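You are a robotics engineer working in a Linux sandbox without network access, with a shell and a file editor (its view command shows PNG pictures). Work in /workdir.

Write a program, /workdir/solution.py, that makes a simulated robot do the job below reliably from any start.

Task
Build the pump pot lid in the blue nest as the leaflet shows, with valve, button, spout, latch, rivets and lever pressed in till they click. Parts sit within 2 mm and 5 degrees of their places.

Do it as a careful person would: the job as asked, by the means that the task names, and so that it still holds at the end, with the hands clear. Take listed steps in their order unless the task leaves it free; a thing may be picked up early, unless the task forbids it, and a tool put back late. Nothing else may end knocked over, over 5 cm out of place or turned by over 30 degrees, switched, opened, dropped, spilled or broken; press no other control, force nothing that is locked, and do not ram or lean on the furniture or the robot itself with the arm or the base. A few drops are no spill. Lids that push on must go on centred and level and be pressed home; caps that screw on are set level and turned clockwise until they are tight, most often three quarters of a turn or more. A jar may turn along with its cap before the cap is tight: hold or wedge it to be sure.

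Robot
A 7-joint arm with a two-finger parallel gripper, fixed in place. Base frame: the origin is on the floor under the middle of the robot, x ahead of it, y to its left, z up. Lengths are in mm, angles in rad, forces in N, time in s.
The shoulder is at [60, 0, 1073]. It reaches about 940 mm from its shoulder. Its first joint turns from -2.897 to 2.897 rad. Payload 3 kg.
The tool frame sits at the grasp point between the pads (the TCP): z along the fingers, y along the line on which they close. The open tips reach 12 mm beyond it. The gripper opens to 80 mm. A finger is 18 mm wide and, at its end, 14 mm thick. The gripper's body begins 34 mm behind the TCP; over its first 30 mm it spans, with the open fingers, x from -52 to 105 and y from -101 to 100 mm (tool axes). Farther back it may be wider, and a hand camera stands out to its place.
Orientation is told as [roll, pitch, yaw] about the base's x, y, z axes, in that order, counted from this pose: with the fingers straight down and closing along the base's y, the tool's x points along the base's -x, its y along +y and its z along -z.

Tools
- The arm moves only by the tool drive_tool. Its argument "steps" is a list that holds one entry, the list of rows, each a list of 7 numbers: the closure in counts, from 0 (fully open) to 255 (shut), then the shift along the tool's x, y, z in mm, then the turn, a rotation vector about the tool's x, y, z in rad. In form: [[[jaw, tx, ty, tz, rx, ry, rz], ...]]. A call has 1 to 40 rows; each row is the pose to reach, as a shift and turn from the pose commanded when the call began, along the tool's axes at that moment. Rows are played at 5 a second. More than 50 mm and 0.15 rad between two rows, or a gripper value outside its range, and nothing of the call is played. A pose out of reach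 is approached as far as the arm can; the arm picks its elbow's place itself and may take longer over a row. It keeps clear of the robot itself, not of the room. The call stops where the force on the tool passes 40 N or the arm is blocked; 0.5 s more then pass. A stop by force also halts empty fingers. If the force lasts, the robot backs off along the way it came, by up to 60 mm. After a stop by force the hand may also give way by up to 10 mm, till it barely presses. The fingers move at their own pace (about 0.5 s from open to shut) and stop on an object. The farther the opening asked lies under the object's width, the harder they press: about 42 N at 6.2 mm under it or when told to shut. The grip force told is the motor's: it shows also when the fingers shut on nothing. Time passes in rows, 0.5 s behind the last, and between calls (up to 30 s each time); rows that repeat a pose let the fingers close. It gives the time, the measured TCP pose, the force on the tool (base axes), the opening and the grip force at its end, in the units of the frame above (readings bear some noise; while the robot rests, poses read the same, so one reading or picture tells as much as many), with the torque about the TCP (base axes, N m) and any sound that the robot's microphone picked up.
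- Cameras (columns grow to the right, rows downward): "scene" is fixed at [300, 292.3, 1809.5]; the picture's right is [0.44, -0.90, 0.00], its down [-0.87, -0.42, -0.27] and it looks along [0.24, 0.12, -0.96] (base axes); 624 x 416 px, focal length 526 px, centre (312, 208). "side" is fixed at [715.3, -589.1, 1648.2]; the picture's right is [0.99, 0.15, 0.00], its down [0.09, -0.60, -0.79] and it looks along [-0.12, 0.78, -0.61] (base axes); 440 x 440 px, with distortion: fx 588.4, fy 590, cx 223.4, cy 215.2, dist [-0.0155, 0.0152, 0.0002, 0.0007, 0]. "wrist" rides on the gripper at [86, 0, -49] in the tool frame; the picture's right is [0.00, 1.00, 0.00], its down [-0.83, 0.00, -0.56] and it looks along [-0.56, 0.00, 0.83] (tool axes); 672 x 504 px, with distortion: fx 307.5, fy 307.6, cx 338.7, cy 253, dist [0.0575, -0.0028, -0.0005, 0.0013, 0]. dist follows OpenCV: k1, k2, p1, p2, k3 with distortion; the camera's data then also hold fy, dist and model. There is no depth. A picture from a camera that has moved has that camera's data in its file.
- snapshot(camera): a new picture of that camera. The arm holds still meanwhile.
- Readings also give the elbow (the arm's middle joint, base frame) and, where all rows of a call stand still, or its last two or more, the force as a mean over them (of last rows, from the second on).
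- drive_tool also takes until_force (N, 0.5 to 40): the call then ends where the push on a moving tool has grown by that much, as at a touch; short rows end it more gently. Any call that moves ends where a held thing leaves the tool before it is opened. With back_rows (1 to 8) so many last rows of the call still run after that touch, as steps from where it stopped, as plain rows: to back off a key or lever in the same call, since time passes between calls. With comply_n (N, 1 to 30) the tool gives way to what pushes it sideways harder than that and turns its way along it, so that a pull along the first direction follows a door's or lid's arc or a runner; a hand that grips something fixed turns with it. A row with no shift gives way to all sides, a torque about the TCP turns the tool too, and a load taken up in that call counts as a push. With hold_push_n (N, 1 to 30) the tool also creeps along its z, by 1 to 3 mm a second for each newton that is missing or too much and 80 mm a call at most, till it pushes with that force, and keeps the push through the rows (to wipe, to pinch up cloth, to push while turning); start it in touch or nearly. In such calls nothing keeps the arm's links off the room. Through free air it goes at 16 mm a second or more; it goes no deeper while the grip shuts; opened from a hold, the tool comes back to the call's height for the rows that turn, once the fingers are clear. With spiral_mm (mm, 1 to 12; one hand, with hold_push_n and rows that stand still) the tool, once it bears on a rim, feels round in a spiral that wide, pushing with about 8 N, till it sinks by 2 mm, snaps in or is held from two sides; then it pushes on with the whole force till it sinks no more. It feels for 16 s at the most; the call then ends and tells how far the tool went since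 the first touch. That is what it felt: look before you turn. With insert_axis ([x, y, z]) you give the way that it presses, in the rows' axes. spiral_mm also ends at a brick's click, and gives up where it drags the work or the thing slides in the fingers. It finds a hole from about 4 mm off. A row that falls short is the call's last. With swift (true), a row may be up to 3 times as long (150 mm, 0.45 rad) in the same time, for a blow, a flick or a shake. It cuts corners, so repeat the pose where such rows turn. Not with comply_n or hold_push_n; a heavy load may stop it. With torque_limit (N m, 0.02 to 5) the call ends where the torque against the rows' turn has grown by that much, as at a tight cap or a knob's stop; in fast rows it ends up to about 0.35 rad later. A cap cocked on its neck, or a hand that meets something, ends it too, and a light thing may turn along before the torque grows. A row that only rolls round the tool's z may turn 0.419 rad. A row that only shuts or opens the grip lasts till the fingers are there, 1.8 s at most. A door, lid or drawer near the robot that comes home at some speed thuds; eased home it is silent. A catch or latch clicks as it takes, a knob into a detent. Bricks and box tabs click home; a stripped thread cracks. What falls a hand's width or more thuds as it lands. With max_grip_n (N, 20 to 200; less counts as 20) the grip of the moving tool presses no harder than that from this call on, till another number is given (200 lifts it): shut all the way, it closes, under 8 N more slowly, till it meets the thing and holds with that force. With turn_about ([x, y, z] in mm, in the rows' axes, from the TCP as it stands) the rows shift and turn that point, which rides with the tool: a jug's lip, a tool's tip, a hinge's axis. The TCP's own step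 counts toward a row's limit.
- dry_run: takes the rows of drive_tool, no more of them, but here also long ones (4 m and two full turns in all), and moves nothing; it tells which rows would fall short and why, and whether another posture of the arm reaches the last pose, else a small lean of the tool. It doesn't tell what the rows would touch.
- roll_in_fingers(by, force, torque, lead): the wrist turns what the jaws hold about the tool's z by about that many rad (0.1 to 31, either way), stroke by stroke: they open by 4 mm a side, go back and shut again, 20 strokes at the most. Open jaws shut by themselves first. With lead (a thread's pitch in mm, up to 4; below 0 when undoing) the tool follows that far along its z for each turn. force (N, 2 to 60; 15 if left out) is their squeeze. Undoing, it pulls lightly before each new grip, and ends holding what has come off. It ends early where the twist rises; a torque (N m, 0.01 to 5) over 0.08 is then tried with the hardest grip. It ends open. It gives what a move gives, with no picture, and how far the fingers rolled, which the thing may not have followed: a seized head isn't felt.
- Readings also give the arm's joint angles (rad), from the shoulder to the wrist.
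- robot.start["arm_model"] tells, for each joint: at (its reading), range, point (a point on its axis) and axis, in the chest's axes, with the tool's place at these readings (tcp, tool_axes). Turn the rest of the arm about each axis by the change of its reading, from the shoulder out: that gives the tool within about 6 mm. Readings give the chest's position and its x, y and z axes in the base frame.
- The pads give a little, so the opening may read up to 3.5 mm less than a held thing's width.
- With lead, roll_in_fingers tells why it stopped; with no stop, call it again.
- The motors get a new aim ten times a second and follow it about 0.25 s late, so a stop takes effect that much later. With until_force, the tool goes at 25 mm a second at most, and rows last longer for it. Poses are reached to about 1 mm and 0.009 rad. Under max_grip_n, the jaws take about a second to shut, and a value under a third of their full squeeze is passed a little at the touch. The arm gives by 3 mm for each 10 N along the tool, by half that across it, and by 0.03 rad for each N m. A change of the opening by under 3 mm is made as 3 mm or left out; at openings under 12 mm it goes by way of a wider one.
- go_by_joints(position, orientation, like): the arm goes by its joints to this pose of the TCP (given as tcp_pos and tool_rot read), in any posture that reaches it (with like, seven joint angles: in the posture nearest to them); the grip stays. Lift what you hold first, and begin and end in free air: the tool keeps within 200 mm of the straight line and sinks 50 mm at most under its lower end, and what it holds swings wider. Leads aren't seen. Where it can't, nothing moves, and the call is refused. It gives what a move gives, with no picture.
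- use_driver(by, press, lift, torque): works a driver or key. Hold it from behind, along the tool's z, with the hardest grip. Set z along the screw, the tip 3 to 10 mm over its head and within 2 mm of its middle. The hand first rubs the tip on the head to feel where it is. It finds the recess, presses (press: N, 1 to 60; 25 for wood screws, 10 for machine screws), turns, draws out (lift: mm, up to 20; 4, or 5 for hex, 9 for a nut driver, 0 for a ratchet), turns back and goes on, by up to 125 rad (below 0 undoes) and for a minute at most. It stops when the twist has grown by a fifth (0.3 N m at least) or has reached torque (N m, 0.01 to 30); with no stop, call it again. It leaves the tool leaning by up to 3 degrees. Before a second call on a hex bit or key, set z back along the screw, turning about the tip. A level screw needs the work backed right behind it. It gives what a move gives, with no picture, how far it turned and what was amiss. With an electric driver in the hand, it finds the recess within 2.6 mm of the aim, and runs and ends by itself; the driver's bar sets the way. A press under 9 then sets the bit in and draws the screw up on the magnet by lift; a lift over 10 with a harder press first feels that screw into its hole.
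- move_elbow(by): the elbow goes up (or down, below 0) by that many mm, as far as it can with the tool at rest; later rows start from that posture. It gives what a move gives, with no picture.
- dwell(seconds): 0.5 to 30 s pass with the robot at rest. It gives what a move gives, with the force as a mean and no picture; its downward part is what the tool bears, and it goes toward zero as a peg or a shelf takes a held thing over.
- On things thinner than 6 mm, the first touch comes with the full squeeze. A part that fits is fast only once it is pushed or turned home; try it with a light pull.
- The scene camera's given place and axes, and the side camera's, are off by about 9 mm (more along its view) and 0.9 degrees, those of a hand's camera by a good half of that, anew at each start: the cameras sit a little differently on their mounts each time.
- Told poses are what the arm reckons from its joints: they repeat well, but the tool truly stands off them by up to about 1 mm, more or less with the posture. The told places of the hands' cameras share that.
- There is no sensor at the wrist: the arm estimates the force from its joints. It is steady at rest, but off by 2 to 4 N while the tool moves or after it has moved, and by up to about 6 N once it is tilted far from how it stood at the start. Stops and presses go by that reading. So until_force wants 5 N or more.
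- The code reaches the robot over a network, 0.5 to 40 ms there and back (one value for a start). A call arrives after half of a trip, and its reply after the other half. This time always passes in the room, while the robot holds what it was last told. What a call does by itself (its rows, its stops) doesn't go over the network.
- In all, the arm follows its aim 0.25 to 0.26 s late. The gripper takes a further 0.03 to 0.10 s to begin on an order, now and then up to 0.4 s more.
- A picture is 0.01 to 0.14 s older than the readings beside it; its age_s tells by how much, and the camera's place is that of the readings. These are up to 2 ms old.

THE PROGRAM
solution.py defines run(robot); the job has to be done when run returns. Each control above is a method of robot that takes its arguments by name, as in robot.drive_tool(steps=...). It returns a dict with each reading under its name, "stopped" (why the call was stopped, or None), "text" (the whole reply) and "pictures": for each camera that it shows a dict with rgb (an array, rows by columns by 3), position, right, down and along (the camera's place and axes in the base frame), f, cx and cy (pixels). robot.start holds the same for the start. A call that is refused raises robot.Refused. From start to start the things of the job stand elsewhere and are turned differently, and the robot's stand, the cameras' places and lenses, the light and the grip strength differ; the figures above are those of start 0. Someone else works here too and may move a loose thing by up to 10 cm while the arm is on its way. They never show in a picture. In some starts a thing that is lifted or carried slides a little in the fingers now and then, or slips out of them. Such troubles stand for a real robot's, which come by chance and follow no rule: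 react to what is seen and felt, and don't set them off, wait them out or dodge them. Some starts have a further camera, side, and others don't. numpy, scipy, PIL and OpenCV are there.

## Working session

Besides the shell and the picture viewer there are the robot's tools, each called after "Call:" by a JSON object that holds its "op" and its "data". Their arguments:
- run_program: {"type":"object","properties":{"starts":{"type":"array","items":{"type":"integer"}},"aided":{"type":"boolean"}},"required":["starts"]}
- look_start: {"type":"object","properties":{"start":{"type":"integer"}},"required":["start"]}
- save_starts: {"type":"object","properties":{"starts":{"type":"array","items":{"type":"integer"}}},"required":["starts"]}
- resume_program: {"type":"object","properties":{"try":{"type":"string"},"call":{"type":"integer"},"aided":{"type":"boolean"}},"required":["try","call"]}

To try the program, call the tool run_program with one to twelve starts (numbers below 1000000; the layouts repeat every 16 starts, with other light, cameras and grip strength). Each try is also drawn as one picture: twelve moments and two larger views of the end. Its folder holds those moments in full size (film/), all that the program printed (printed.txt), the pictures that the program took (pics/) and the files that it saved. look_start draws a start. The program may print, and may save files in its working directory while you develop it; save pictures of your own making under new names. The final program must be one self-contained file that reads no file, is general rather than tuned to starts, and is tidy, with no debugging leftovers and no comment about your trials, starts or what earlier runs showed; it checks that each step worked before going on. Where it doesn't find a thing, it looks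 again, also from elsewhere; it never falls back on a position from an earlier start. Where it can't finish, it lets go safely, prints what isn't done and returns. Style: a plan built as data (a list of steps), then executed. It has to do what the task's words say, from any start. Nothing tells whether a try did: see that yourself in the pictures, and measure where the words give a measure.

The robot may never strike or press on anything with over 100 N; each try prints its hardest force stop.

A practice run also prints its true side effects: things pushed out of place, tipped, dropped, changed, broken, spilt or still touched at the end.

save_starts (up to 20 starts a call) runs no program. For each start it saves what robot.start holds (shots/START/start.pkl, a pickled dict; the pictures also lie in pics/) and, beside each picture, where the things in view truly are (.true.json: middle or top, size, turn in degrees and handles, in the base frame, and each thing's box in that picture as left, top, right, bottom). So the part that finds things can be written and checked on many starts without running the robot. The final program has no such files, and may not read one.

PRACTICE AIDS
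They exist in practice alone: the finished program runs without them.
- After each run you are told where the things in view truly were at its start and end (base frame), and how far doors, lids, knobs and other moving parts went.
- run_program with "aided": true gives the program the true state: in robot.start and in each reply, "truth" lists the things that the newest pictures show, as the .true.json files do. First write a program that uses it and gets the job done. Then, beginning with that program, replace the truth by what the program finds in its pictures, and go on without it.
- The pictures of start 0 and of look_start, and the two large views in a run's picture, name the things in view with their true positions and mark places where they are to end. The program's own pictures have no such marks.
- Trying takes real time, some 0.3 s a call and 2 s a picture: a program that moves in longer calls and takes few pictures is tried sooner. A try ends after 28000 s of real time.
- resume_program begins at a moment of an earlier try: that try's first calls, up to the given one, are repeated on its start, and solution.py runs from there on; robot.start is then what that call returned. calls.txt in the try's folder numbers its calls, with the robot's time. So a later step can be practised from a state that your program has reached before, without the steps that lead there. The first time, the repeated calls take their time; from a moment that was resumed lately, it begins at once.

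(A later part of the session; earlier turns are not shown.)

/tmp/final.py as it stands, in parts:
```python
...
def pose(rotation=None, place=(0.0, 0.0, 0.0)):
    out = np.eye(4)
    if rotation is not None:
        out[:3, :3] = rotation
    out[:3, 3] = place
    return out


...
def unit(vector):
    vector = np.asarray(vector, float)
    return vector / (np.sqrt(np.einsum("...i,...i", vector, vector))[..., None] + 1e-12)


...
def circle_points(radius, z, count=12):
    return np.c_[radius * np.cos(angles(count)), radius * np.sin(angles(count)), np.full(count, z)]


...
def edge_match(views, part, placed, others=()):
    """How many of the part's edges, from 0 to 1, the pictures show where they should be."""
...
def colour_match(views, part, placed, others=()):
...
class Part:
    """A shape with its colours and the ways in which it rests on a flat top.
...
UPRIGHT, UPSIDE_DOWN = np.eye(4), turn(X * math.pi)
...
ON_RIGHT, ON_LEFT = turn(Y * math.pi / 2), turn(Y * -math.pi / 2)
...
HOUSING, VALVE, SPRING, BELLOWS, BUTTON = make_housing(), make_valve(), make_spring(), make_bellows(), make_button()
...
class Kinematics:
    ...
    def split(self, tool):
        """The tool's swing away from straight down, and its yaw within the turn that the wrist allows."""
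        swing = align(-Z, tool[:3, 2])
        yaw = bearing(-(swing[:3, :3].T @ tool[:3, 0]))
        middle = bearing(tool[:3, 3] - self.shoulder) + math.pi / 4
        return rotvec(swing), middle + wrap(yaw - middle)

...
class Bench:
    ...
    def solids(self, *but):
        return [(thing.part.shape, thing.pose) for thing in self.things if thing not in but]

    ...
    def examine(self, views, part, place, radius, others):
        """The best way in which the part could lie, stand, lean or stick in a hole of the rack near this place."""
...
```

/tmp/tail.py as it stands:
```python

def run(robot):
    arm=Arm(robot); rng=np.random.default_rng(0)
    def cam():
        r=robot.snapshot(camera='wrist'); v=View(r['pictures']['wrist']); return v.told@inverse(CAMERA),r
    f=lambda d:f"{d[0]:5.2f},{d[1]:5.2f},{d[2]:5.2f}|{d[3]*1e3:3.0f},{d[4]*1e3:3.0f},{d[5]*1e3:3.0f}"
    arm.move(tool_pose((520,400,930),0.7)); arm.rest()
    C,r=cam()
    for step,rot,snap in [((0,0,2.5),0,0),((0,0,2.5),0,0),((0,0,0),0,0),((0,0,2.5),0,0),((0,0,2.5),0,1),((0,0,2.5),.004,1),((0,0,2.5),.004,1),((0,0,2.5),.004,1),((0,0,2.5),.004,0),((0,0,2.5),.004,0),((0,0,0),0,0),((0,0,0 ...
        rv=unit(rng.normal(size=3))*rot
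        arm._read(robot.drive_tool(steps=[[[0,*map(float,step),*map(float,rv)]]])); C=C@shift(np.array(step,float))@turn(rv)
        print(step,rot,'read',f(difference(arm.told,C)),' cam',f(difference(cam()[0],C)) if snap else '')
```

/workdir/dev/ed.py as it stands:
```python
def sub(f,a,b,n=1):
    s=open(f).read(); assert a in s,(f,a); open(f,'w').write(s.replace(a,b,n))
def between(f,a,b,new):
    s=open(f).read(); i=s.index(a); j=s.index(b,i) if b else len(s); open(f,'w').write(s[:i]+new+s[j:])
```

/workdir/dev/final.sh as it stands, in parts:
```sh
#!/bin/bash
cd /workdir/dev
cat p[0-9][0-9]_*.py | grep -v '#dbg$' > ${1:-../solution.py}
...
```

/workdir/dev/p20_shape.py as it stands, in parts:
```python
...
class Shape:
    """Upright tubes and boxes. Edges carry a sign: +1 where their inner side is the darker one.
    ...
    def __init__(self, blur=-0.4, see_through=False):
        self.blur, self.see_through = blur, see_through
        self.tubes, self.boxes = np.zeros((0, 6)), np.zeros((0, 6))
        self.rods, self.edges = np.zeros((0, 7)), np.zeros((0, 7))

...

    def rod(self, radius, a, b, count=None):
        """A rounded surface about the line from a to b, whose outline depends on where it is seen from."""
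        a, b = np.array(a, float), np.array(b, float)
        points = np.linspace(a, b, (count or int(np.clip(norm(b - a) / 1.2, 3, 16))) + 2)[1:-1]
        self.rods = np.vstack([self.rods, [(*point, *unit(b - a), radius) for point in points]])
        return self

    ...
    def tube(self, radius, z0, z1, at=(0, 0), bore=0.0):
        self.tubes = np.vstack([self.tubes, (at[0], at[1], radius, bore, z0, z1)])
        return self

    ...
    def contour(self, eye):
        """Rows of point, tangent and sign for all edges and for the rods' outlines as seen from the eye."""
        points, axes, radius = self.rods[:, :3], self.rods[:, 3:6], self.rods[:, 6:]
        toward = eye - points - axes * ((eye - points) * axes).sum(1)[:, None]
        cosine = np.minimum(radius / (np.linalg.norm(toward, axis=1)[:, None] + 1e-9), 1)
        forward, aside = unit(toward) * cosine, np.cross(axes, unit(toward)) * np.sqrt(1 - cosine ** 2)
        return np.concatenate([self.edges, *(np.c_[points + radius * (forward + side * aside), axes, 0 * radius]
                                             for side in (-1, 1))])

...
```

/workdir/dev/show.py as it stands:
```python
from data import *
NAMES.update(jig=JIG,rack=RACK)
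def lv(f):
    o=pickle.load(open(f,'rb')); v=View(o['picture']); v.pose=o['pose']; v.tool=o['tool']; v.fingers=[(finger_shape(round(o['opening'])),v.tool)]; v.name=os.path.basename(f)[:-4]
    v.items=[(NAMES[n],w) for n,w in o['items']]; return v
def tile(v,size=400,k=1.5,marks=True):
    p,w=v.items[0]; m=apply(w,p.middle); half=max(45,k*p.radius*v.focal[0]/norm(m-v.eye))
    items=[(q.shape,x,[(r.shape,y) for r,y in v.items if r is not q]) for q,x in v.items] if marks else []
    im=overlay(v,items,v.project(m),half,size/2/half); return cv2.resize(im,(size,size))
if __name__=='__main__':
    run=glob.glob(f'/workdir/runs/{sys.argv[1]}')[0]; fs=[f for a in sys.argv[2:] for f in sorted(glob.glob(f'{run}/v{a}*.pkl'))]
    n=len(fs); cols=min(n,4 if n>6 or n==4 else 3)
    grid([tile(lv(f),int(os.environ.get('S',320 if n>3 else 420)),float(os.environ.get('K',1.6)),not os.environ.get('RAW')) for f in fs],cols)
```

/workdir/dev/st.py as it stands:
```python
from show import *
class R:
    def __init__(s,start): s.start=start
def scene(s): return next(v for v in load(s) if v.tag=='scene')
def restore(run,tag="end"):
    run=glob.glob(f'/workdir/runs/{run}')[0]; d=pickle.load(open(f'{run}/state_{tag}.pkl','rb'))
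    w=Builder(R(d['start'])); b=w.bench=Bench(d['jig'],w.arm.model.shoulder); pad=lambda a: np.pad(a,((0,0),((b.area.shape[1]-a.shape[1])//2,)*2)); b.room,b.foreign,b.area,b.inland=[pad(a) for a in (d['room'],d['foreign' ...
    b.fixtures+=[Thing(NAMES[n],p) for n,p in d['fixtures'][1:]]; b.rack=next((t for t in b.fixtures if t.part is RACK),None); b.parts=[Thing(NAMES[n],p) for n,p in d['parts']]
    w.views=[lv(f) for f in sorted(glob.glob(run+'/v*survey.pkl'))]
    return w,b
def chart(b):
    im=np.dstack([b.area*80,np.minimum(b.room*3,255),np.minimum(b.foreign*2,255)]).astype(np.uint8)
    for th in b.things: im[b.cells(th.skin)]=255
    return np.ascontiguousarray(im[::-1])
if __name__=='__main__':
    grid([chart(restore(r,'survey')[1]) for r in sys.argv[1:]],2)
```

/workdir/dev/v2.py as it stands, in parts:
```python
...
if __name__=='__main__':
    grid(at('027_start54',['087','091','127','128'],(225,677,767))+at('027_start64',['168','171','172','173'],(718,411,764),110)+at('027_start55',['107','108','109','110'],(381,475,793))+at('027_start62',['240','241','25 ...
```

View /tmp/a.png

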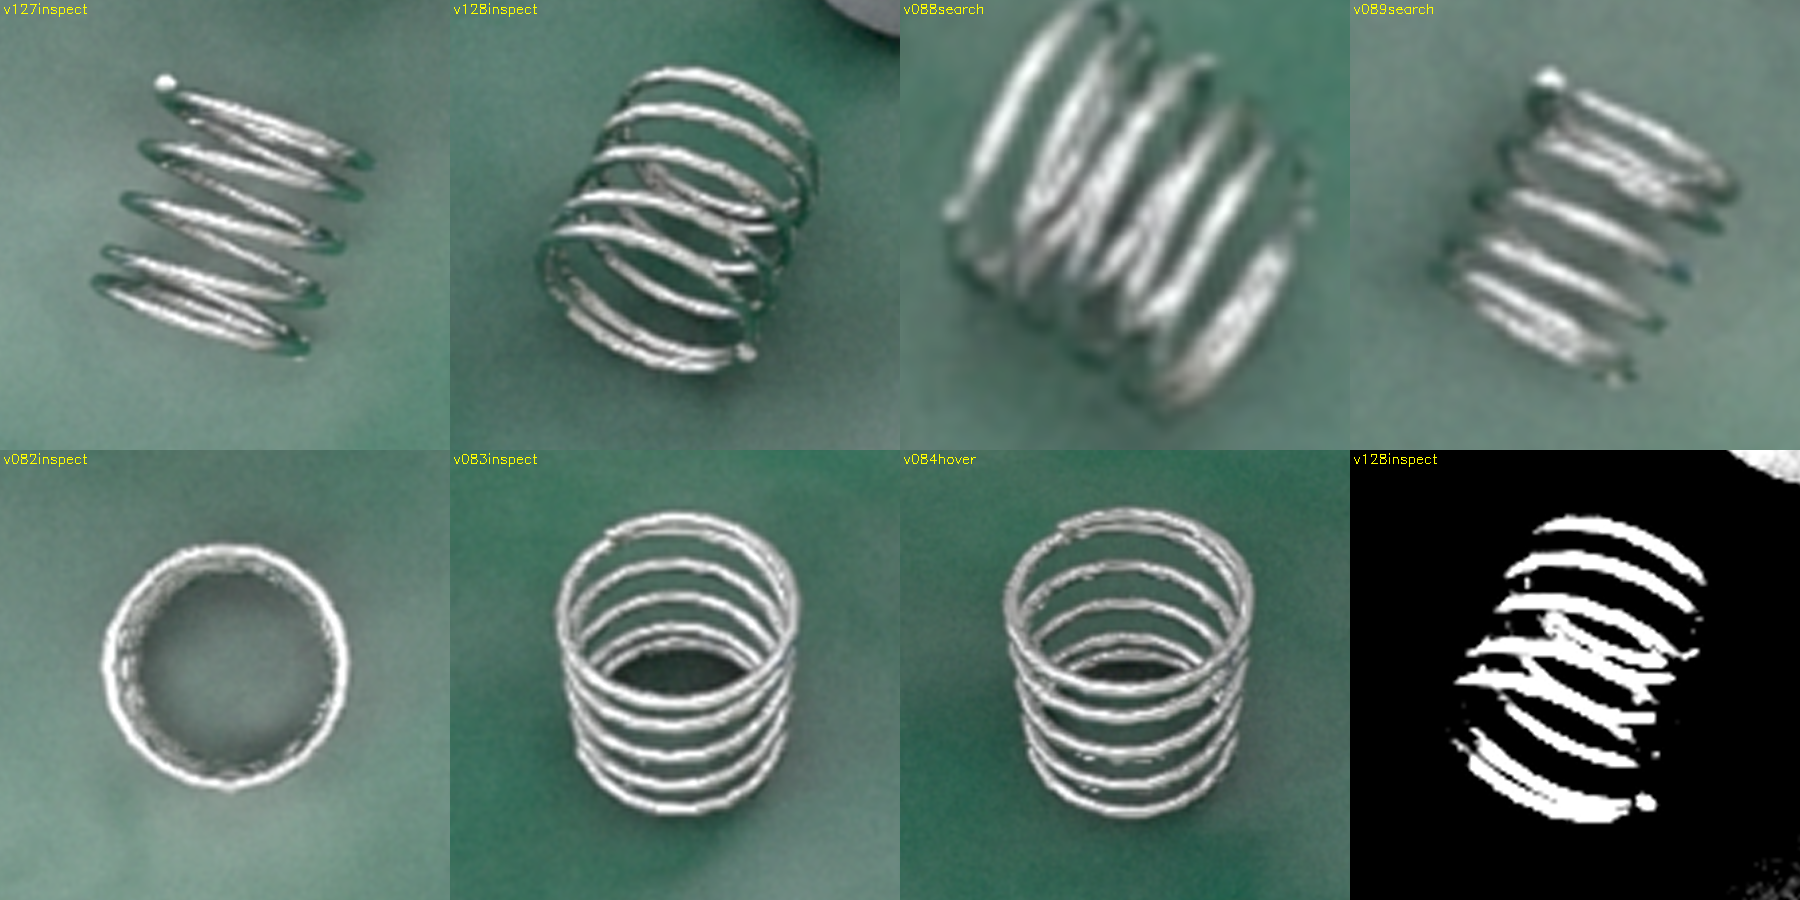

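```bash
cd /workdir/dev; export OMP_NUM_THREADS=1; cat > /tmp/e.py <<'E'
import sys; sys.path.insert(0,'/workdir/dev')
from ed import *
f='p20_shape.py'
sub(f,'self.rods, self.edges = np.zeros((0, 7)), np.zeros((0, 7))','self.rods, self.edges = np.zeros((0, 8)), np.zeros((0, 7))')
sub(f,'def rod(self, radius, a, b, count=None):','def rod(self, radius, a, b, count=None, sign=0):')
sub(f,'(*point, *unit(b - a), radius)','(*point, *unit(b - a), radius, sign)')
sub(f,'points, axes, radius = self.rods[:, :3], self.rods[:, 3:6], self.rods[:, 6:]','points, axes, radius, sign = np.split(self.rods, [3, 6, 7], 1)')
sub(f,'axes, 0 * radius]','axes, side * sign]')
E
python /tmp/e.py; cat > v3.py <<'E'
from st import *
import time
def model(kind,sign=-1,z0=1.2,r=1.15,n=40):
    shape = Shape(see_through=True).tube(16.4, 1.4, 30.6, bore=14.2).tube(15.5, 0, 32, bore=15.1)
    if kind=='old': return SPRING
    if kind=='thin': shape=Shape(see_through=True).tube(16.4, 4, 28, bore=14.2).tube(15.5, 0, 32, bore=15.1)
    for z in (z0,32-z0):
        P=circle_points(15.3/math.cos(math.pi/n),z,n)
        for a,b in zip(P,np.roll(P,-1,0)): shape.rod(r,a,b,1,sign)
    return Part("spring", shape, [("wire", np.vstack([circle_points(15.3, 30.8, 24), circle_points(15.3, 1.2, 24)]))],[UPRIGHT, ON_RIGHT], round_=True)
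if __name__=='__main__':
    w,b=restore('027_start54'); b.parts=[t for t in b.parts if t.part is not SPRING]
    V=lambda *n,run='027_start54': [lv(glob.glob(f'/workdir/runs/{run}/v{k}*')[0]) for k in n]
    for name,args in dict(old=('old',),a=('rod',-1),b=('rod',1),c=('rod',0),d=('thin',-1),e=('thin',1)).items():
        p=model(*args); out=[]
        for vs,true in ((V('127','128'),(225,677,767)),(V('087','088'),(225,677,767)),(V('089','090','091','092'),(225,677,767)),(V('082','083'),(184,549,766))):
            t=b.examine(vs,p,np.array(true)+(3,2,0.),15,b.solids())
            out.append(f"{t.score:.2f} e{edge_match(t.views,p,t.pose):.2f} c{colour_match(t.views,p,t.pose):.2f} {(t.middle-true).round(1)} z{t.pose[2,2]:.1f}" if t else None)
        print(name,*out,sep=' | ')
E
python v3.py
```

```text
old | 0.16 e0.31 c0.52 [-1.9  3.9 -1.2] z0.0 | 0.19 e0.37 c0.49 [ 1.3 -4.6 -1.1] z0.0 | 0.35 e0.57 c0.62 [ 0.8  2.3 -1.2] z0.0 | 0.56 e0.59 c0.96 [-1.4  0.1 -0.7] z1.0
a | 0.14 e0.28 c0.50 [-0.8 -3.6 -1.2] z0.0 | 0.16 e0.36 c0.44 [ 2.5 -5.  -1.1] z-0.0 | 0.40 e0.61 c0.66 [-0.2  1.4 -1.1] z0.0 | 0.55 e0.58 c0.94 [-1.3  0.2 -0.7] z1.0
b | 0.07 e0.18 c0.38 [-1.4 -6.4 -1.2] z-0.0 | 0.09 e0.33 c0.28 [-1.7 -2.5 -1. ] z-0.0 | 0.18 e0.33 c0.56 [ 0.1  1.4 -1.1] z-0.0 | 0.21 e0.31 c0.66 [ 0.3  2.2 -0.5] z1.0
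c | 0.17 e0.34 c0.49 [-0.4 -5.1 -1.2] z0.0 | 0.24 e0.55 c0.44 [ 2.2 -4.8 -1.1] z0.0 | 0.40 e0.69 c0.58 [ 0.   1.8 -1.1] z0.0 | 0.56 e0.59 c0.94 [-1.2  0.2 -0.7] z1.0
d | 0.14 e0.29 c0.48 [-0.9 -3.3 -1.2] z0.0 | 0.16 e0.37 c0.44 [ 2.2 -4.4 -1.1] z-0.0 | 0.39 e0.60 c0.66 [-0.2  1.4 -1. ] z-0.0 | 0.54 e0.58 c0.94 [-1.4  0.2 -0.6] z1.0
e | 0.12 e0.24 c0.51 [-0.2 -2.4 -1.7] z1.0 | 0.07 e0.27 c0.26 [ 6.6 -8.8 -1.1] z-0.0 | 0.23 e0.38 c0.59 [-0.9  1.2 -1.2] z-0.0 | 0.20 e0.30 c0.67 [ 0.2  2.3 -0.5] z1.0
```

```bash
cd /workdir/dev; ls; wc -l p*.py; cat build.sh final.sh; grep -n "INJECT" p*.py
```

```text
bak
base.py
build.sh
c1.py
c2.py
cal0.pkl
cal1.pkl
cal10.pkl
cal11.pkl
cal12.pkl
cal13.pkl
cal14.pkl
cal15.pkl
cal2.pkl
cal3.pkl
cal4.pkl
cal5.pkl
cal6.pkl
cal7.pkl
cal8.pkl
cal9.pkl
cam.py
d1.py
d2.py
d3.py
d4.py
d5.py
d6.py
data.py
devlib.py
e.py
e1.py
ed.py
f1.py
final.sh
found0.pkl
found1.pkl
found10.pkl
found11.pkl
found12.pkl
found13.pkl
found14.pkl
found15.pkl
found2.pkl
found3.pkl
found4.pkl
found5.pkl
found6.pkl
found7.pkl
found8.pkl
found9.pkl
g1.py
g2.py
gt0.pkl
gt1.pkl
gt10.pkl
gt11.pkl
gt12.pkl
gt13.pkl
gt14.pkl
gt15.pkl
gt2.pkl
gt3.pkl
gt4.pkl
gt5.pkl
gt6.pkl
gt7.pkl
gt8.pkl
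gt9.pkl
k1.py
k2.py
k3.py
k4.py
l1.py
lint.py
m1.py
m2.py
m3.py
m4.py
m5.py
m6.py
m7.py
meas.py
mont.py
n1.py
n2.py
n3.py
p10_geom.py
p20_shape.py
p30_view.py
p40_parts.py
p50_arm.py
p60_bench.py
p7.pkl
p70_plan.py
p80_scout.py
p85_worker.py
p90_main.py
r1.py
s1.py
s2.py
say.txt
show.py
st.py
t1.py
t2.py
t3.py
t4.py
tail_collect.py
tail_j.py
true13.pkl
v1.py
v2.py
v3.py
w1.py
w2.py
w3.py
w4.py
w5.py
w6.py
   108 p10_geom.py
   173 p20_shape.py
   318 p30_view.py
   183 p40_parts.py
   249 p50_arm.py
   335 p60_bench.py
   311 p70_plan.py
   329 p80_scout.py
   395 p85_worker.py
    54 p90_main.py
  2455 total
#!/bin/bash
# usage: build.sh tail.py
cd /workdir/dev
cat p[0-9][0-9]_*.py "$@" > ../solution.py
python -c "compile(open('/workdir/solution.py').read(),'s','exec')" && wc -l ../solution.py
#!/bin/bash
cd /workdir/dev
cat p[0-9][0-9]_*.py | grep -v '#dbg$' > ${1:-../solution.py}
python lint.py ${1:-../solution.py}
p80_scout.py:35:SHOTS, INJECT, DROPPED, RNG = [0], 0.5, set(), np.random.default_rng()  #dbg
p80_scout.py:254:        say("INJECT", self.load.part.name, apply(inverse(self.bench.jig.pose) @ arm.at @ self.held, self.load.part.middle))  #dbg
p85_worker.py:47:        self.drop_at = RNG.uniform(0, 1.15) if key not in DROPPED and RNG.uniform() < INJECT else None  #dbg
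```

```bash
cd /workdir/dev; cat p90_main.py p85_worker.py
```

```text
# ---------------------------------------------------------------------------
# The plan
# ---------------------------------------------------------------------------

@dataclasses.dataclass
class Step:
    """A part, what it goes on and where; how far it goes in, and how far short of that it may be let go.

    tips tells that the seat juts out of the nest, so that pressing beside its hole would tip the lid.
    """
    part: Part
    base: Part
    seat: np.ndarray
    entry: float
    slack: float = 0.0
    clicks: bool = False
    tips: bool = False


PLAN = [
    Step(HOUSING, JIG, shift(0, 0, 12), entry=19),
    Step(VALVE, HOUSING, shift(0, 0, 28.5), entry=10, clicks=True),
    Step(SPRING, HOUSING, shift(0, 0, 18), entry=23, slack=2),
    Step(BELLOWS, HOUSING, shift(0, 0, 18), entry=33, slack=2),
    Step(BUTTON, HOUSING, shift(0, 0, 58.6), entry=7, clicks=True),
    Step(LATCH, HOUSING, shift(0, 58.3, 53.6), entry=21, slack=10, clicks=True, tips=True),
    Step(SPOUT, HOUSING, shift(0, -81, 38), entry=24.8, clicks=True, tips=True),
    Step(COVER, HOUSING, shift(0, 0, 50.8), entry=24),
    *(Step(RIVET, COVER, shift(*place, 11.6), entry=12.5, slack=5, clicks=True) for place in RIVET_PLACES),
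    Step(LEVER, COVER, shift(42, 0, 11.8), entry=7.2, clicks=True),
]


def run(robot):
    builder, to_do = Builder(robot), list(PLAN)
    try:
        builder.locate_jig()
        builder.calibrate()
        builder.survey([step.part for step in PLAN])
        builder.prepare(PLAN)
        while to_do:
            builder.build(to_do[0])
            builder.secure()
            del to_do[0]
        print("The lid is built.")
    except (Trouble, robot.Refused) as trouble:
        print(f"Stopped, as {trouble}. Not done: {', '.join(step.part.name for step in to_do)}.")
    finally:  #dbg
        builder.dump("end")  #dbg
        open("log.txt", "w").write("\n".join(" ".join(map(str, row)) for row in LOG))  #dbg
    with contextlib.suppress(robot.Refused):
        builder.withdraw()


# ---------------------------------------------------------------------------
# Handling a part
# ---------------------------------------------------------------------------

HOVER = 50.0
TOUCH = 8.0
SOFT_GRIP, FIRM_GRIP = 20, 200
SLIDES = (-3.0, -1.5, 1.5, 3.0, 4.5, 6.0, 8.0)
TIPS = [turn(axis * angle) for axis, angle in ((X, 0.05), (X, -0.05), (Y, 0.06), (Y, -0.06))]
PECKS = (0 * X, 0 * X, X, -X, Y, -Y, 2 * X, -2 * X)


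class Handler(Scout):
    """Takes a part, carries it and sets it down. held is the load's pose in the tool's frame."""

    def take(self, thing, move):
        arm, part = self.arm, thing.part
        self.travel(move.source @ move.tool, HOVER, move.hold.opening)
        view, others = self.snap(), self.bench.solids(thing)
        if len(view.visible(part.shape, move.source, view.in_the_way(others, thing.middle, part.radius))) > 20:
            seen = fit([view], part, move.source, (0.3, 0.3, 0.2, 0.003, 0.003, 0.01), others, (3, 2))
            score = edge_match([view], part, seen, others)
            say(" hover", view.number, score, difference(seen, move.source)[:3])  #dbg
            keep(view, "hover", [(part, seen)])  #dbg
            if score < 0.35:
                self.bench.mirages.append(Thing(part, move.source))
                raise Trouble(f"the {part.name} isn't where it was")
            move.source = seen
        grip = move.source @ move.tool
        if not (arm.move(raised(grip, 8), until_force=TOUCH + 2) and arm.move(grip, step=2.5, until_force=TOUCH)):
            if arm.at[2, 3] > grip[2, 3] + 1.5:
                self.bench.mishaps.append(grip)
                raise Trouble(f"the fingers met something at the {part.name}")
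        arm.set_jaws(0, max_grip_n=SOFT_GRIP if part in (SPRING, BELLOWS) else FIRM_GRIP)
        say(" grip", arm.opening, move.hold.width, difference(arm.at, grip)[:3])  #dbg
        if not max(0.8, move.hold.width - 4.5) < arm.opening < move.hold.width + 1.5:
            arm.set_jaws(move.hold.opening)
            self.bench.mishaps.append(grip)
            raise Trouble(f"the fingers didn't get the {part.name}")
        self.bench.parts.remove(thing)
        self.load, self.width, arm.emptied = thing, arm.opening, False
        self.held = shift(apply(inverse(arm.at), grip[:3, 3]) * (1, 0, 1)) @ inverse(move.tool)
        arm.rise(15, until_force=20)
        key = (id(thing), move.berth.base and move.berth.base.part.name)  #dbg
        self.drop_at = RNG.uniform(0, 1.15) if key not in DROPPED and RNG.uniform() < INJECT else None  #dbg
        self.drop_at is None or DROPPED.add(key)  #dbg

    def let_go(self, where, opening):
        """Opens the fingers and lifts them clear; the load is then expected at this pose."""
        self.load.pose = where
        self.bench.parts.append(self.load)
        self.load = None
        self.arm.set_jaws(opening)
        self.arm.rise(35, until_force=20)

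    def see_load(self, view, move):
        """Measures how the load sits in the fingers, where it may have tipped, or slid downward at any time.

        A slide along the line of sight doesn't show, nor does the tipping of a peg that is seen end on.
        """
        part, guess = self.load.part, view.tool @ self.held
        if not self.holding():
            raise Trouble(f"the {part.name} slipped out")
        sight = unit(apply(guess, part.middle) - view.eye)
        ways = [-Z] + [way for way in [-guess[:3, :3] @ move.source[2, :3]] if way[2] > -0.9]
        ways = [way for way in ways + [unit(sum(ways))] * (len(ways) - 1) if abs(way @ sight) < 0.8]
        end_on = abs(guess[:3, 2] @ sight) > 0.9
        spread = (0.4, 0.3, 0.4, 0.03, 0.02, 0.01) if not end_on else (0.4, 0.3, 0.4, 0.008, 0.008, 0.01)
        tipped = [view.tool @ tip @ self.held for tip in TIPS if not end_on]
        slid = [shift(way * length) @ guess for way in ways for length in SLIDES]
        seen, score = best_fit([view], part, [guess, *tipped, *slid], spread, pivot=view.tool)
        if score < 0.6:
            guesses = [seen, *(shift(way * length) @ where for way in ways for length in SLIDES for where in tipped)]
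            seen, score = best_fit([view], part, guesses, spread, pivot=view.tool)
        say(" load", view.number, score, difference(seen, guess)[:3], rotvec(inverse(view.tool) @ seen @ inverse(self.held)), "err", self.err(part, seen))  #dbg
        if score > 0.35:
            self.held = inverse(view.tool) @ seen
        elif move.berth.base is not None:
            keep(view, "aim", [(part, seen)])  #dbg
            raise Trouble(f"the {part.name} sits askew in the fingers")

    def aim(self, move):
        """The load's goal, measured from here."""
        view, base, part = self.snap(), move.berth.base, self.load.part
        self.see_load(view, move)
        load = view.tool @ self.held
        if base is None:
            keep(view, "aim", [(part, load)])  #dbg
            return move.target
        others = [*self.bench.solids(base), (part.shape, load)]
        seen = fit([view], base.part, base.pose, (0.4, 0.4, 0.2, 0.002, 0.002, 0.004), others, (3, 2, 2))
        say(" base", edge_match([view], base.part, seen, others), difference(seen, base.pose))  #dbg
        keep(view, "aim", [(part, load), (base.part, seen)])  #dbg
        return seen @ inverse(base.pose) @ move.target

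    def lower(self, move):
        """Lowers the load into its berth and gives its pose there."""
        arm, berth, target = self.arm, move.berth, move.target

        def tool_at(height):
            return raised(target, height) @ inverse(self.held)

        def is_in():
            height = (arm.at @ self.held)[2, 3] - target[2, 3]
            return berth.base is None or height < max(move.short + 2.5, min(berth.entry - 3, 6))

        for peck in PECKS[:None if berth.tips else 2]:
            for _ in range(3):
                self.travel(tool_at(move.short), berth.entry + 16 - move.short)
                self.drop_at is None or self.inject(shift(0, 0, -8) @ arm.aim)  #dbg
                target = self.aim(move)
                if norm(difference(tool_at(berth.entry + 16), arm.aim) * (1, 1, 0, 60, 60, 60)) < 3:
                    break
            target = shift(arm.at[:3, :3] @ peck * (1, 1, 0)) @ target
            if arm.move(tool_at(berth.entry + 8), until_force=TOUCH):
                tip = -Z * self.load.part.peg
                onward = shift((apply(target, tip) - apply(arm.at @ self.held, tip)) * (1, 1, 0))
                if arm.move(onward @ tool_at(berth.entry + 3), step=2.5, until_force=TOUCH):
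                    say(" near", onward[:2, 3], (apply(arm.at @ self.held, tip) - apply(target, tip))[:2])  #dbg
                    arm.move(onward @ tool_at(move.short - 1.5 * (move.short == 0)), step=2.5, until_force=TOUCH)
            say(" down", difference(arm.at, tool_at(0))[:3], arm.force, LOG[-1][-1])  #dbg
            if not self.holding():
                raise Trouble(f"the {self.load.part.name} slipped out")
            if not is_in() and not berth.tips:
                arm.feel_in(4)
                say(" FEEL", difference(arm.at, tool_at(0))[:3], arm.force, [l[-40:] for l in LOG[-1][-1]])  #dbg
            if is_in():
                return target
            arm.move(tool_at(berth.entry + 16), until_force=20)
        self.bench.mishaps.append(tool_at(move.short))
        raise Trouble(f"the {self.load.part.name} doesn't go in")

    def put_back(self, move):
        """Sets the load down where it came from; if it has fallen, it is expected under the hand."""
        where, part, rack = move.source, self.load.part, self.bench.rack
        if self.holding():
            with contextlib.suppress(Trouble):
                if self.bench.in_rack(self.load):
                    socket = Berth(where, rack, part.peg - part.proud)
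                    self.lower(dataclasses.replace(move, berth=socket, target=where, short=0))
                else:
                    self.travel(where @ inverse(self.held), part.peg + 15)
            self.arm.move(raised(where, 0.5) @ inverse(self.held), step=3.0, until_force=TOUCH)
        if not self.holding():
            below = apply(self.arm.at @ self.held, part.middle)
            where = level(*below[:2], self.bench.height(below)) @ part.rests[0]
        self.let_go(where, move.hold.opening)

    def carry(self, thing, move, forces=()):
        """Takes the thing to the move's berth and presses it in with these forces; True if it got there."""
        say(" move", thing.part.name, move.cost, "w", move.hold.width, "lean", *[round(math.degrees(math.acos(min(1, -(w @ move.tool)[2, 2]))) * np.sign((w @ move.tool)[2, 0])) for w in (move.source, move.target)], "short", move.short, move.berth.base.part.name.upper() if move.berth.base else "ASIDE")  #dbg
        try:
            self.take(thing, move)
            target = self.lower(move)
        except Trouble as trouble:
            print(f"Trying again, as {trouble}.")
            say("TROUBLE", trouble)  #dbg
            if self.load is not None:
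                self.put_back(move)
            return False
        if forces and move.short < 1.5 and self.arm.at[2, 2] < -0.95:
            self.arm.press(forces)
            say(" pressed", (self.arm.at @ self.held)[2, 3] - target[2, 3])  #dbg
        self.let_go(target, move.hold.opening)
        return True

    def shove(self, thing):
        """Sweeps the thing out of a tight place with a fingertip and finds it again; False if there is no way to."""
        arm, stroke = self.arm, Planner(self.bench, self.arm, thing).best_shove()
        say("SHOVE", thing.part.name, apply(inverse(self.bench.jig.pose), thing.middle), stroke and (stroke[2], (stroke[1] - stroke[0])[:3, 3].round().tolist(), round(math.degrees(math.acos(min(1, -stroke[0][2, 2]))))))  #dbg
        if stroke is None:
            return False
        first, last, opening = stroke
        self.bench.mishaps.append(last)
        self.travel(first, HOVER, opening)
        if arm.move(raised(first, 8), until_force=TOUCH + 2) and arm.move(first, step=2.5, until_force=TOUCH):
            arm.move(last, step=3.0, until_force=TOUCH + 2)
            say(" shoved", (arm.at - first)[:3, 3], arm.force, LOG[-1][-1])  #dbg
            thing.pose = shift(0.8 * (arm.at - first)[:3, 3] * (1, 1, 0)) @ thing.pose
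            arm.move(shift(3 * unit((first - last)[:3, 3])) @ arm.aim)
        arm.rise(HOVER, until_force=20)
        self.locate(thing)
        return True

    def push(self, thing, forces):
        """Presses on the thing's top with the fingertips: shut, or on the cover open to the width of its collar."""
        arm, opening = self.arm, 52 if thing.part is COVER else 0
        top = apply(thing.pose, thing.part.crown) + Z * TIP
        terrain = Terrain(self.bench, [other for other in self.bench.things if other is not thing])

        def ease(tool):
            fingers = terrain.clearance(terrain.easy, tool, finger_points(opening))[0]
            hand = terrain.clearance(terrain.wide, tool, HAND_BODY)[0]
            return min(fingers, 4) + min(hand, 10) - 0.1 * abs(arm.model.split(tool)[1] - arm.yaw)

        heading = bearing(top - arm.model.shoulder)
        tool = max((tool_pose(top, heading + yaw) for yaw in np.arange(-1.5, 3.0, 0.1)), key=ease)
        self.travel(tool, 22, opening)
        if arm.move(raised(tool, 12), until_force=TOUCH):
            arm.move(raised(tool, -1.5), step=2.5, until_force=TOUCH)
        say(" touch", thing.part.name, arm.at[2, 3] - top[2], arm.force, LOG[-1][-1])  #dbg
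        arm.press(forces)
        say(" pushed", arm.at[2, 3] - top[2], arm.force)  #dbg
        arm.move(raised(tool, 30))


# ---------------------------------------------------------------------------
# Building
# ---------------------------------------------------------------------------

FIRM, LIGHT = (12, 19, 25, 30, 33, 36), (12, 16)
TRIES, SHOVES = 12, 4


class Builder(Handler):
    def __init__(self, robot):
        super().__init__(robot)
        self.clicked = []

    def spare_clicks(self):
        """How many more parts were heard to click in, and not to pop out, than have been built in."""
        return self.arm.clicks - self.arm.pops - len(self.clicked)

    def sockets(self, thing):
        """The free holes of the rack in which this thing could stand, unless it stands in one."""
        bench, part = self.bench, thing.part
        berths = [Berth(bench.rack.pose @ socket, bench.rack, part.peg - part.proud, 7.0)
                  for socket in part.sockets if bench.rack and not bench.in_rack(thing)]
        return [berth for berth in berths
                if all(other is thing or other.distance(berth.pose[None, :3, 3])[0] > 8 for other in bench.parts)]

    def choose_move(self, thing, seats):
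        """What to move next, and how: the thing toward a seat or the rack, or first a neighbour that is in the way."""
        bench = self.bench
        near = sorted((other for other in bench.parts if other is not thing and thing.gap_to(other) < HAND_ROOM
                       and not bench.in_rack(other)), key=thing.gap_to)
        for limit, (count, mover) in itertools.product((HARD, 3 * HARD), enumerate([thing, *near])):
            move = Planner(bench, self.arm, thing, without=near[:count]).best_move(seats, self.sockets(thing), limit)
            if move and mover is not thing:
                self.locate(mover)
                move = Planner(bench, self.arm, mover).move_aside(limit=limit, shunned=[thing])
            if move:
                return mover, move
        return None

    def next_move(self, thing, seats):
        """As choose_move, but a thing that the fingers can't get is first shoved to where they can."""
        if sum(norm(mishap[:3, 3] - thing.middle) < 25 for mishap in self.bench.mishaps) > 2:
            self.shove(thing)
        for _ in range(SHOVES):
            choice = self.choose_move(thing, seats)
            if choice:
                return choice
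            if not self.shove(thing):
                break
        self.bench.mirages.append(Thing(thing.part, thing.pose))
        self.dump(f"noway{SHOTS[0]}")  #dbg
        raise Trouble(f"there is no way to take the {thing.part.name}")

    def is_ready(self, thing, steps):
        """Whether the thing is out of the way and will be easy to build in when its turn comes."""
        bench, seats, to_come = self.bench, {JIG: self.bench.jig.pose}, []
        if thing.part.sockets and bench.rack:
            return bench.in_rack(thing)
        if thing.gap_to(bench.jig) < 8:
            return False
        for step in steps:
            seats[step.part] = seats[step.base] @ step.seat
            if step.part is thing.part:
                break
            to_come.append(Thing(step.part, seats[step.part]))
        return bench.from_nest(thing) > NEST_ROOM or bool(Planner(bench, self.arm, thing, to_come).move_between(
            thing.pose, [Berth(seats[thing.part], slack=10)], EASY))

    def stage(self, thing, steps):
        """Brings the thing to the rack or to a bare place, as far as there is a way."""
        for _ in range(TRIES):
            self.locate(thing)
            if self.is_ready(thing, steps):
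                return
            self.carry(*self.next_move(thing, []))

    def prepare(self, steps):
        """Stands the pegs in the rack and clears the nest, while there is still room for the hand to lean."""
        bench = self.bench
        for part, count in collections.Counter(step.part for step in steps).items():
            for _ in range(count - sum(thing.part is part for thing in bench.parts)):
                with contextlib.suppress(Trouble):
                    bench.parts.append(self.search(part, bench.jig.middle))
        for _ in range(2):
            for thing in sorted(bench.parts, key=lambda thing: (-thing.part.radius, bench.from_nest(thing))):
                with contextlib.suppress(Trouble):
                    if not self.is_ready(thing, steps):
                        self.stage(thing, steps)
        self.dump("prepared")  #dbg

    def settle_lid(self):
        """Presses the lid back down in the nest; a push on the spout's bracket can tip it."""
        for thing in self.clicked:
            if thing.part is BUTTON:
                self.push(thing, LIGHT)

    def misfit(self, thing, seat, heights=(0, 2.5, 5, 8)):
        """Looks for the thing at these heights over its seat; gives its offset sideways and upward, and its match."""
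        bench, part, base = self.bench, thing.part, seat.base
        views = [self.look(thing.middle, 140 + part.radius, lean) for lean in (0.0, 0.6)]
        others = bench.solids(base)
        under = fit(views, base.part, base.pose, (0.4, 0.4, 0.2, 0.002, 0.002, 0.004), others, (3, 2, 2))
        goal = under @ inverse(base.pose) @ seat.pose
        guesses = [raised(goal, height) for height in heights]
        seen, score = best_fit(views, part, guesses, (1, 1, 1, 0.02, 0.02, 0.03), bench.solids(thing))
        off = difference(seen, goal)
        say(" SEATED", part.name, views[0].number, score, "base", edge_match(views, base.part, under, others), off[:3], "tilt", math.degrees(tilt(seen)), "yaw", off[5] * 57.3, "err", self.err(part, seen))  #dbg
        for view in views: keep(view, "seated", [(part, seen), (base.part, under)])  #dbg
        thing.pose = seen @ inverse(goal) @ seat.pose
        return norm(off[:2]) + part.radius * tilt(seen) / 3, off[2], score

    def finish(self, thing, seat, step):
        """Pushes the thing home if it needs that; True if it then sits as it should."""
        if step.clicks:
            if self.spare_clicks() < 1 and step.part is not SPOUT:
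                self.push(thing, FIRM)
            if self.spare_clicks() < 1:
                return False
            with contextlib.suppress(Trouble):
                if self.misfit(thing, seat, heights=[0])[2] < 0.3:
                    self.measure(thing)
            return norm(difference(thing.pose, seat.pose)[:3]) < 12
        beside, above, score = self.misfit(thing, seat)
        if thing.part is COVER and (above > 1.8 or beside > 2.2):
            self.push(thing, LIGHT)
            beside, above, score = self.misfit(thing, seat)
        return score > 0.4 and beside < 2.6 and above < 2.2

    def advance(self, thing, seat, step):
        """Makes the next move toward the thing's seat, or clears that of a stray part; True once it sits there."""
        for other in [other for other in self.bench.parts if other is not thing]:
            if other.gap_to(Thing(thing.part, seat.pose)) < 1.5:
                self.locate(other)
                self.carry(*self.next_move(other, []))
                return False
        self.locate(thing)
        mover, move = self.next_move(thing, [seat])
        if move.berth is not seat:
            self.carry(mover, move)
            return False
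        if self.carry(thing, move, FIRM if step.clicks else ()) and self.finish(thing, seat, step):
            return True
        if step.part in (LATCH, SPOUT):
            self.settle_lid()
        return False

    def build(self, step):
        bench = self.bench
        base = next(thing for thing in bench.fixtures if thing.part is step.base)
        seat = Berth(base.pose @ step.seat, base, step.entry, step.slack, step.tips)
        if all(thing.part is not step.part for thing in bench.parts):
            bench.parts.append(self.search(step.part, bench.jig.middle))
        thing = min((thing for thing in bench.parts if thing.part is step.part), key=bench.from_nest)
        setbacks = 0
        for _ in range(TRIES):
            try:
                if self.advance(thing, seat, step):
                    break
            except Trouble as trouble:
                say("SETBACK", trouble)  #dbg
                setbacks += 1
                if setbacks > 2:
                    raise
                self.check(other for other in bench.parts if other is not thing and thing.gap_to(other) < HAND_ROOM)
        else:
            raise Trouble(f"the {step.part.name} won't go in")
        yaw = bearing((seat if step.part.round else thing).pose[:3, 0])
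        thing.pose = level(*thing.pose[:2, 3], seat.pose[2, 3], yaw)
        bench.parts.remove(thing)
        bench.fixtures.append(thing)
        if step.clicks:
            self.clicked.append(thing)

    def secure(self):
        """Presses the clicked parts in again, the latest first, if one of them was heard to come loose."""
        for thing in self.clicked[::-1] * 2:
            if self.spare_clicks() < 0 and thing.part not in (SPOUT, VALVE):
                self.push(thing, FIRM)
        if self.spare_clicks() < 0:
            raise Trouble("a part has come loose again")

    def withdraw(self):
        """Sets down what the fingers hold and takes the hand well clear."""
        if self.load is not None:
            self.arm.move(raised(self.arm.aim, self.bench.top - self.arm.at[2, 3]), step=5.0, until_force=TOUCH)
            self.let_go(self.arm.at @ self.held, self.arm.opening + 2 * JAW_GAP)
        self.arm.rise(max(0.0, BENCH_HEIGHT + 260 - self.arm.at[2, 3]), until_force=20)
```

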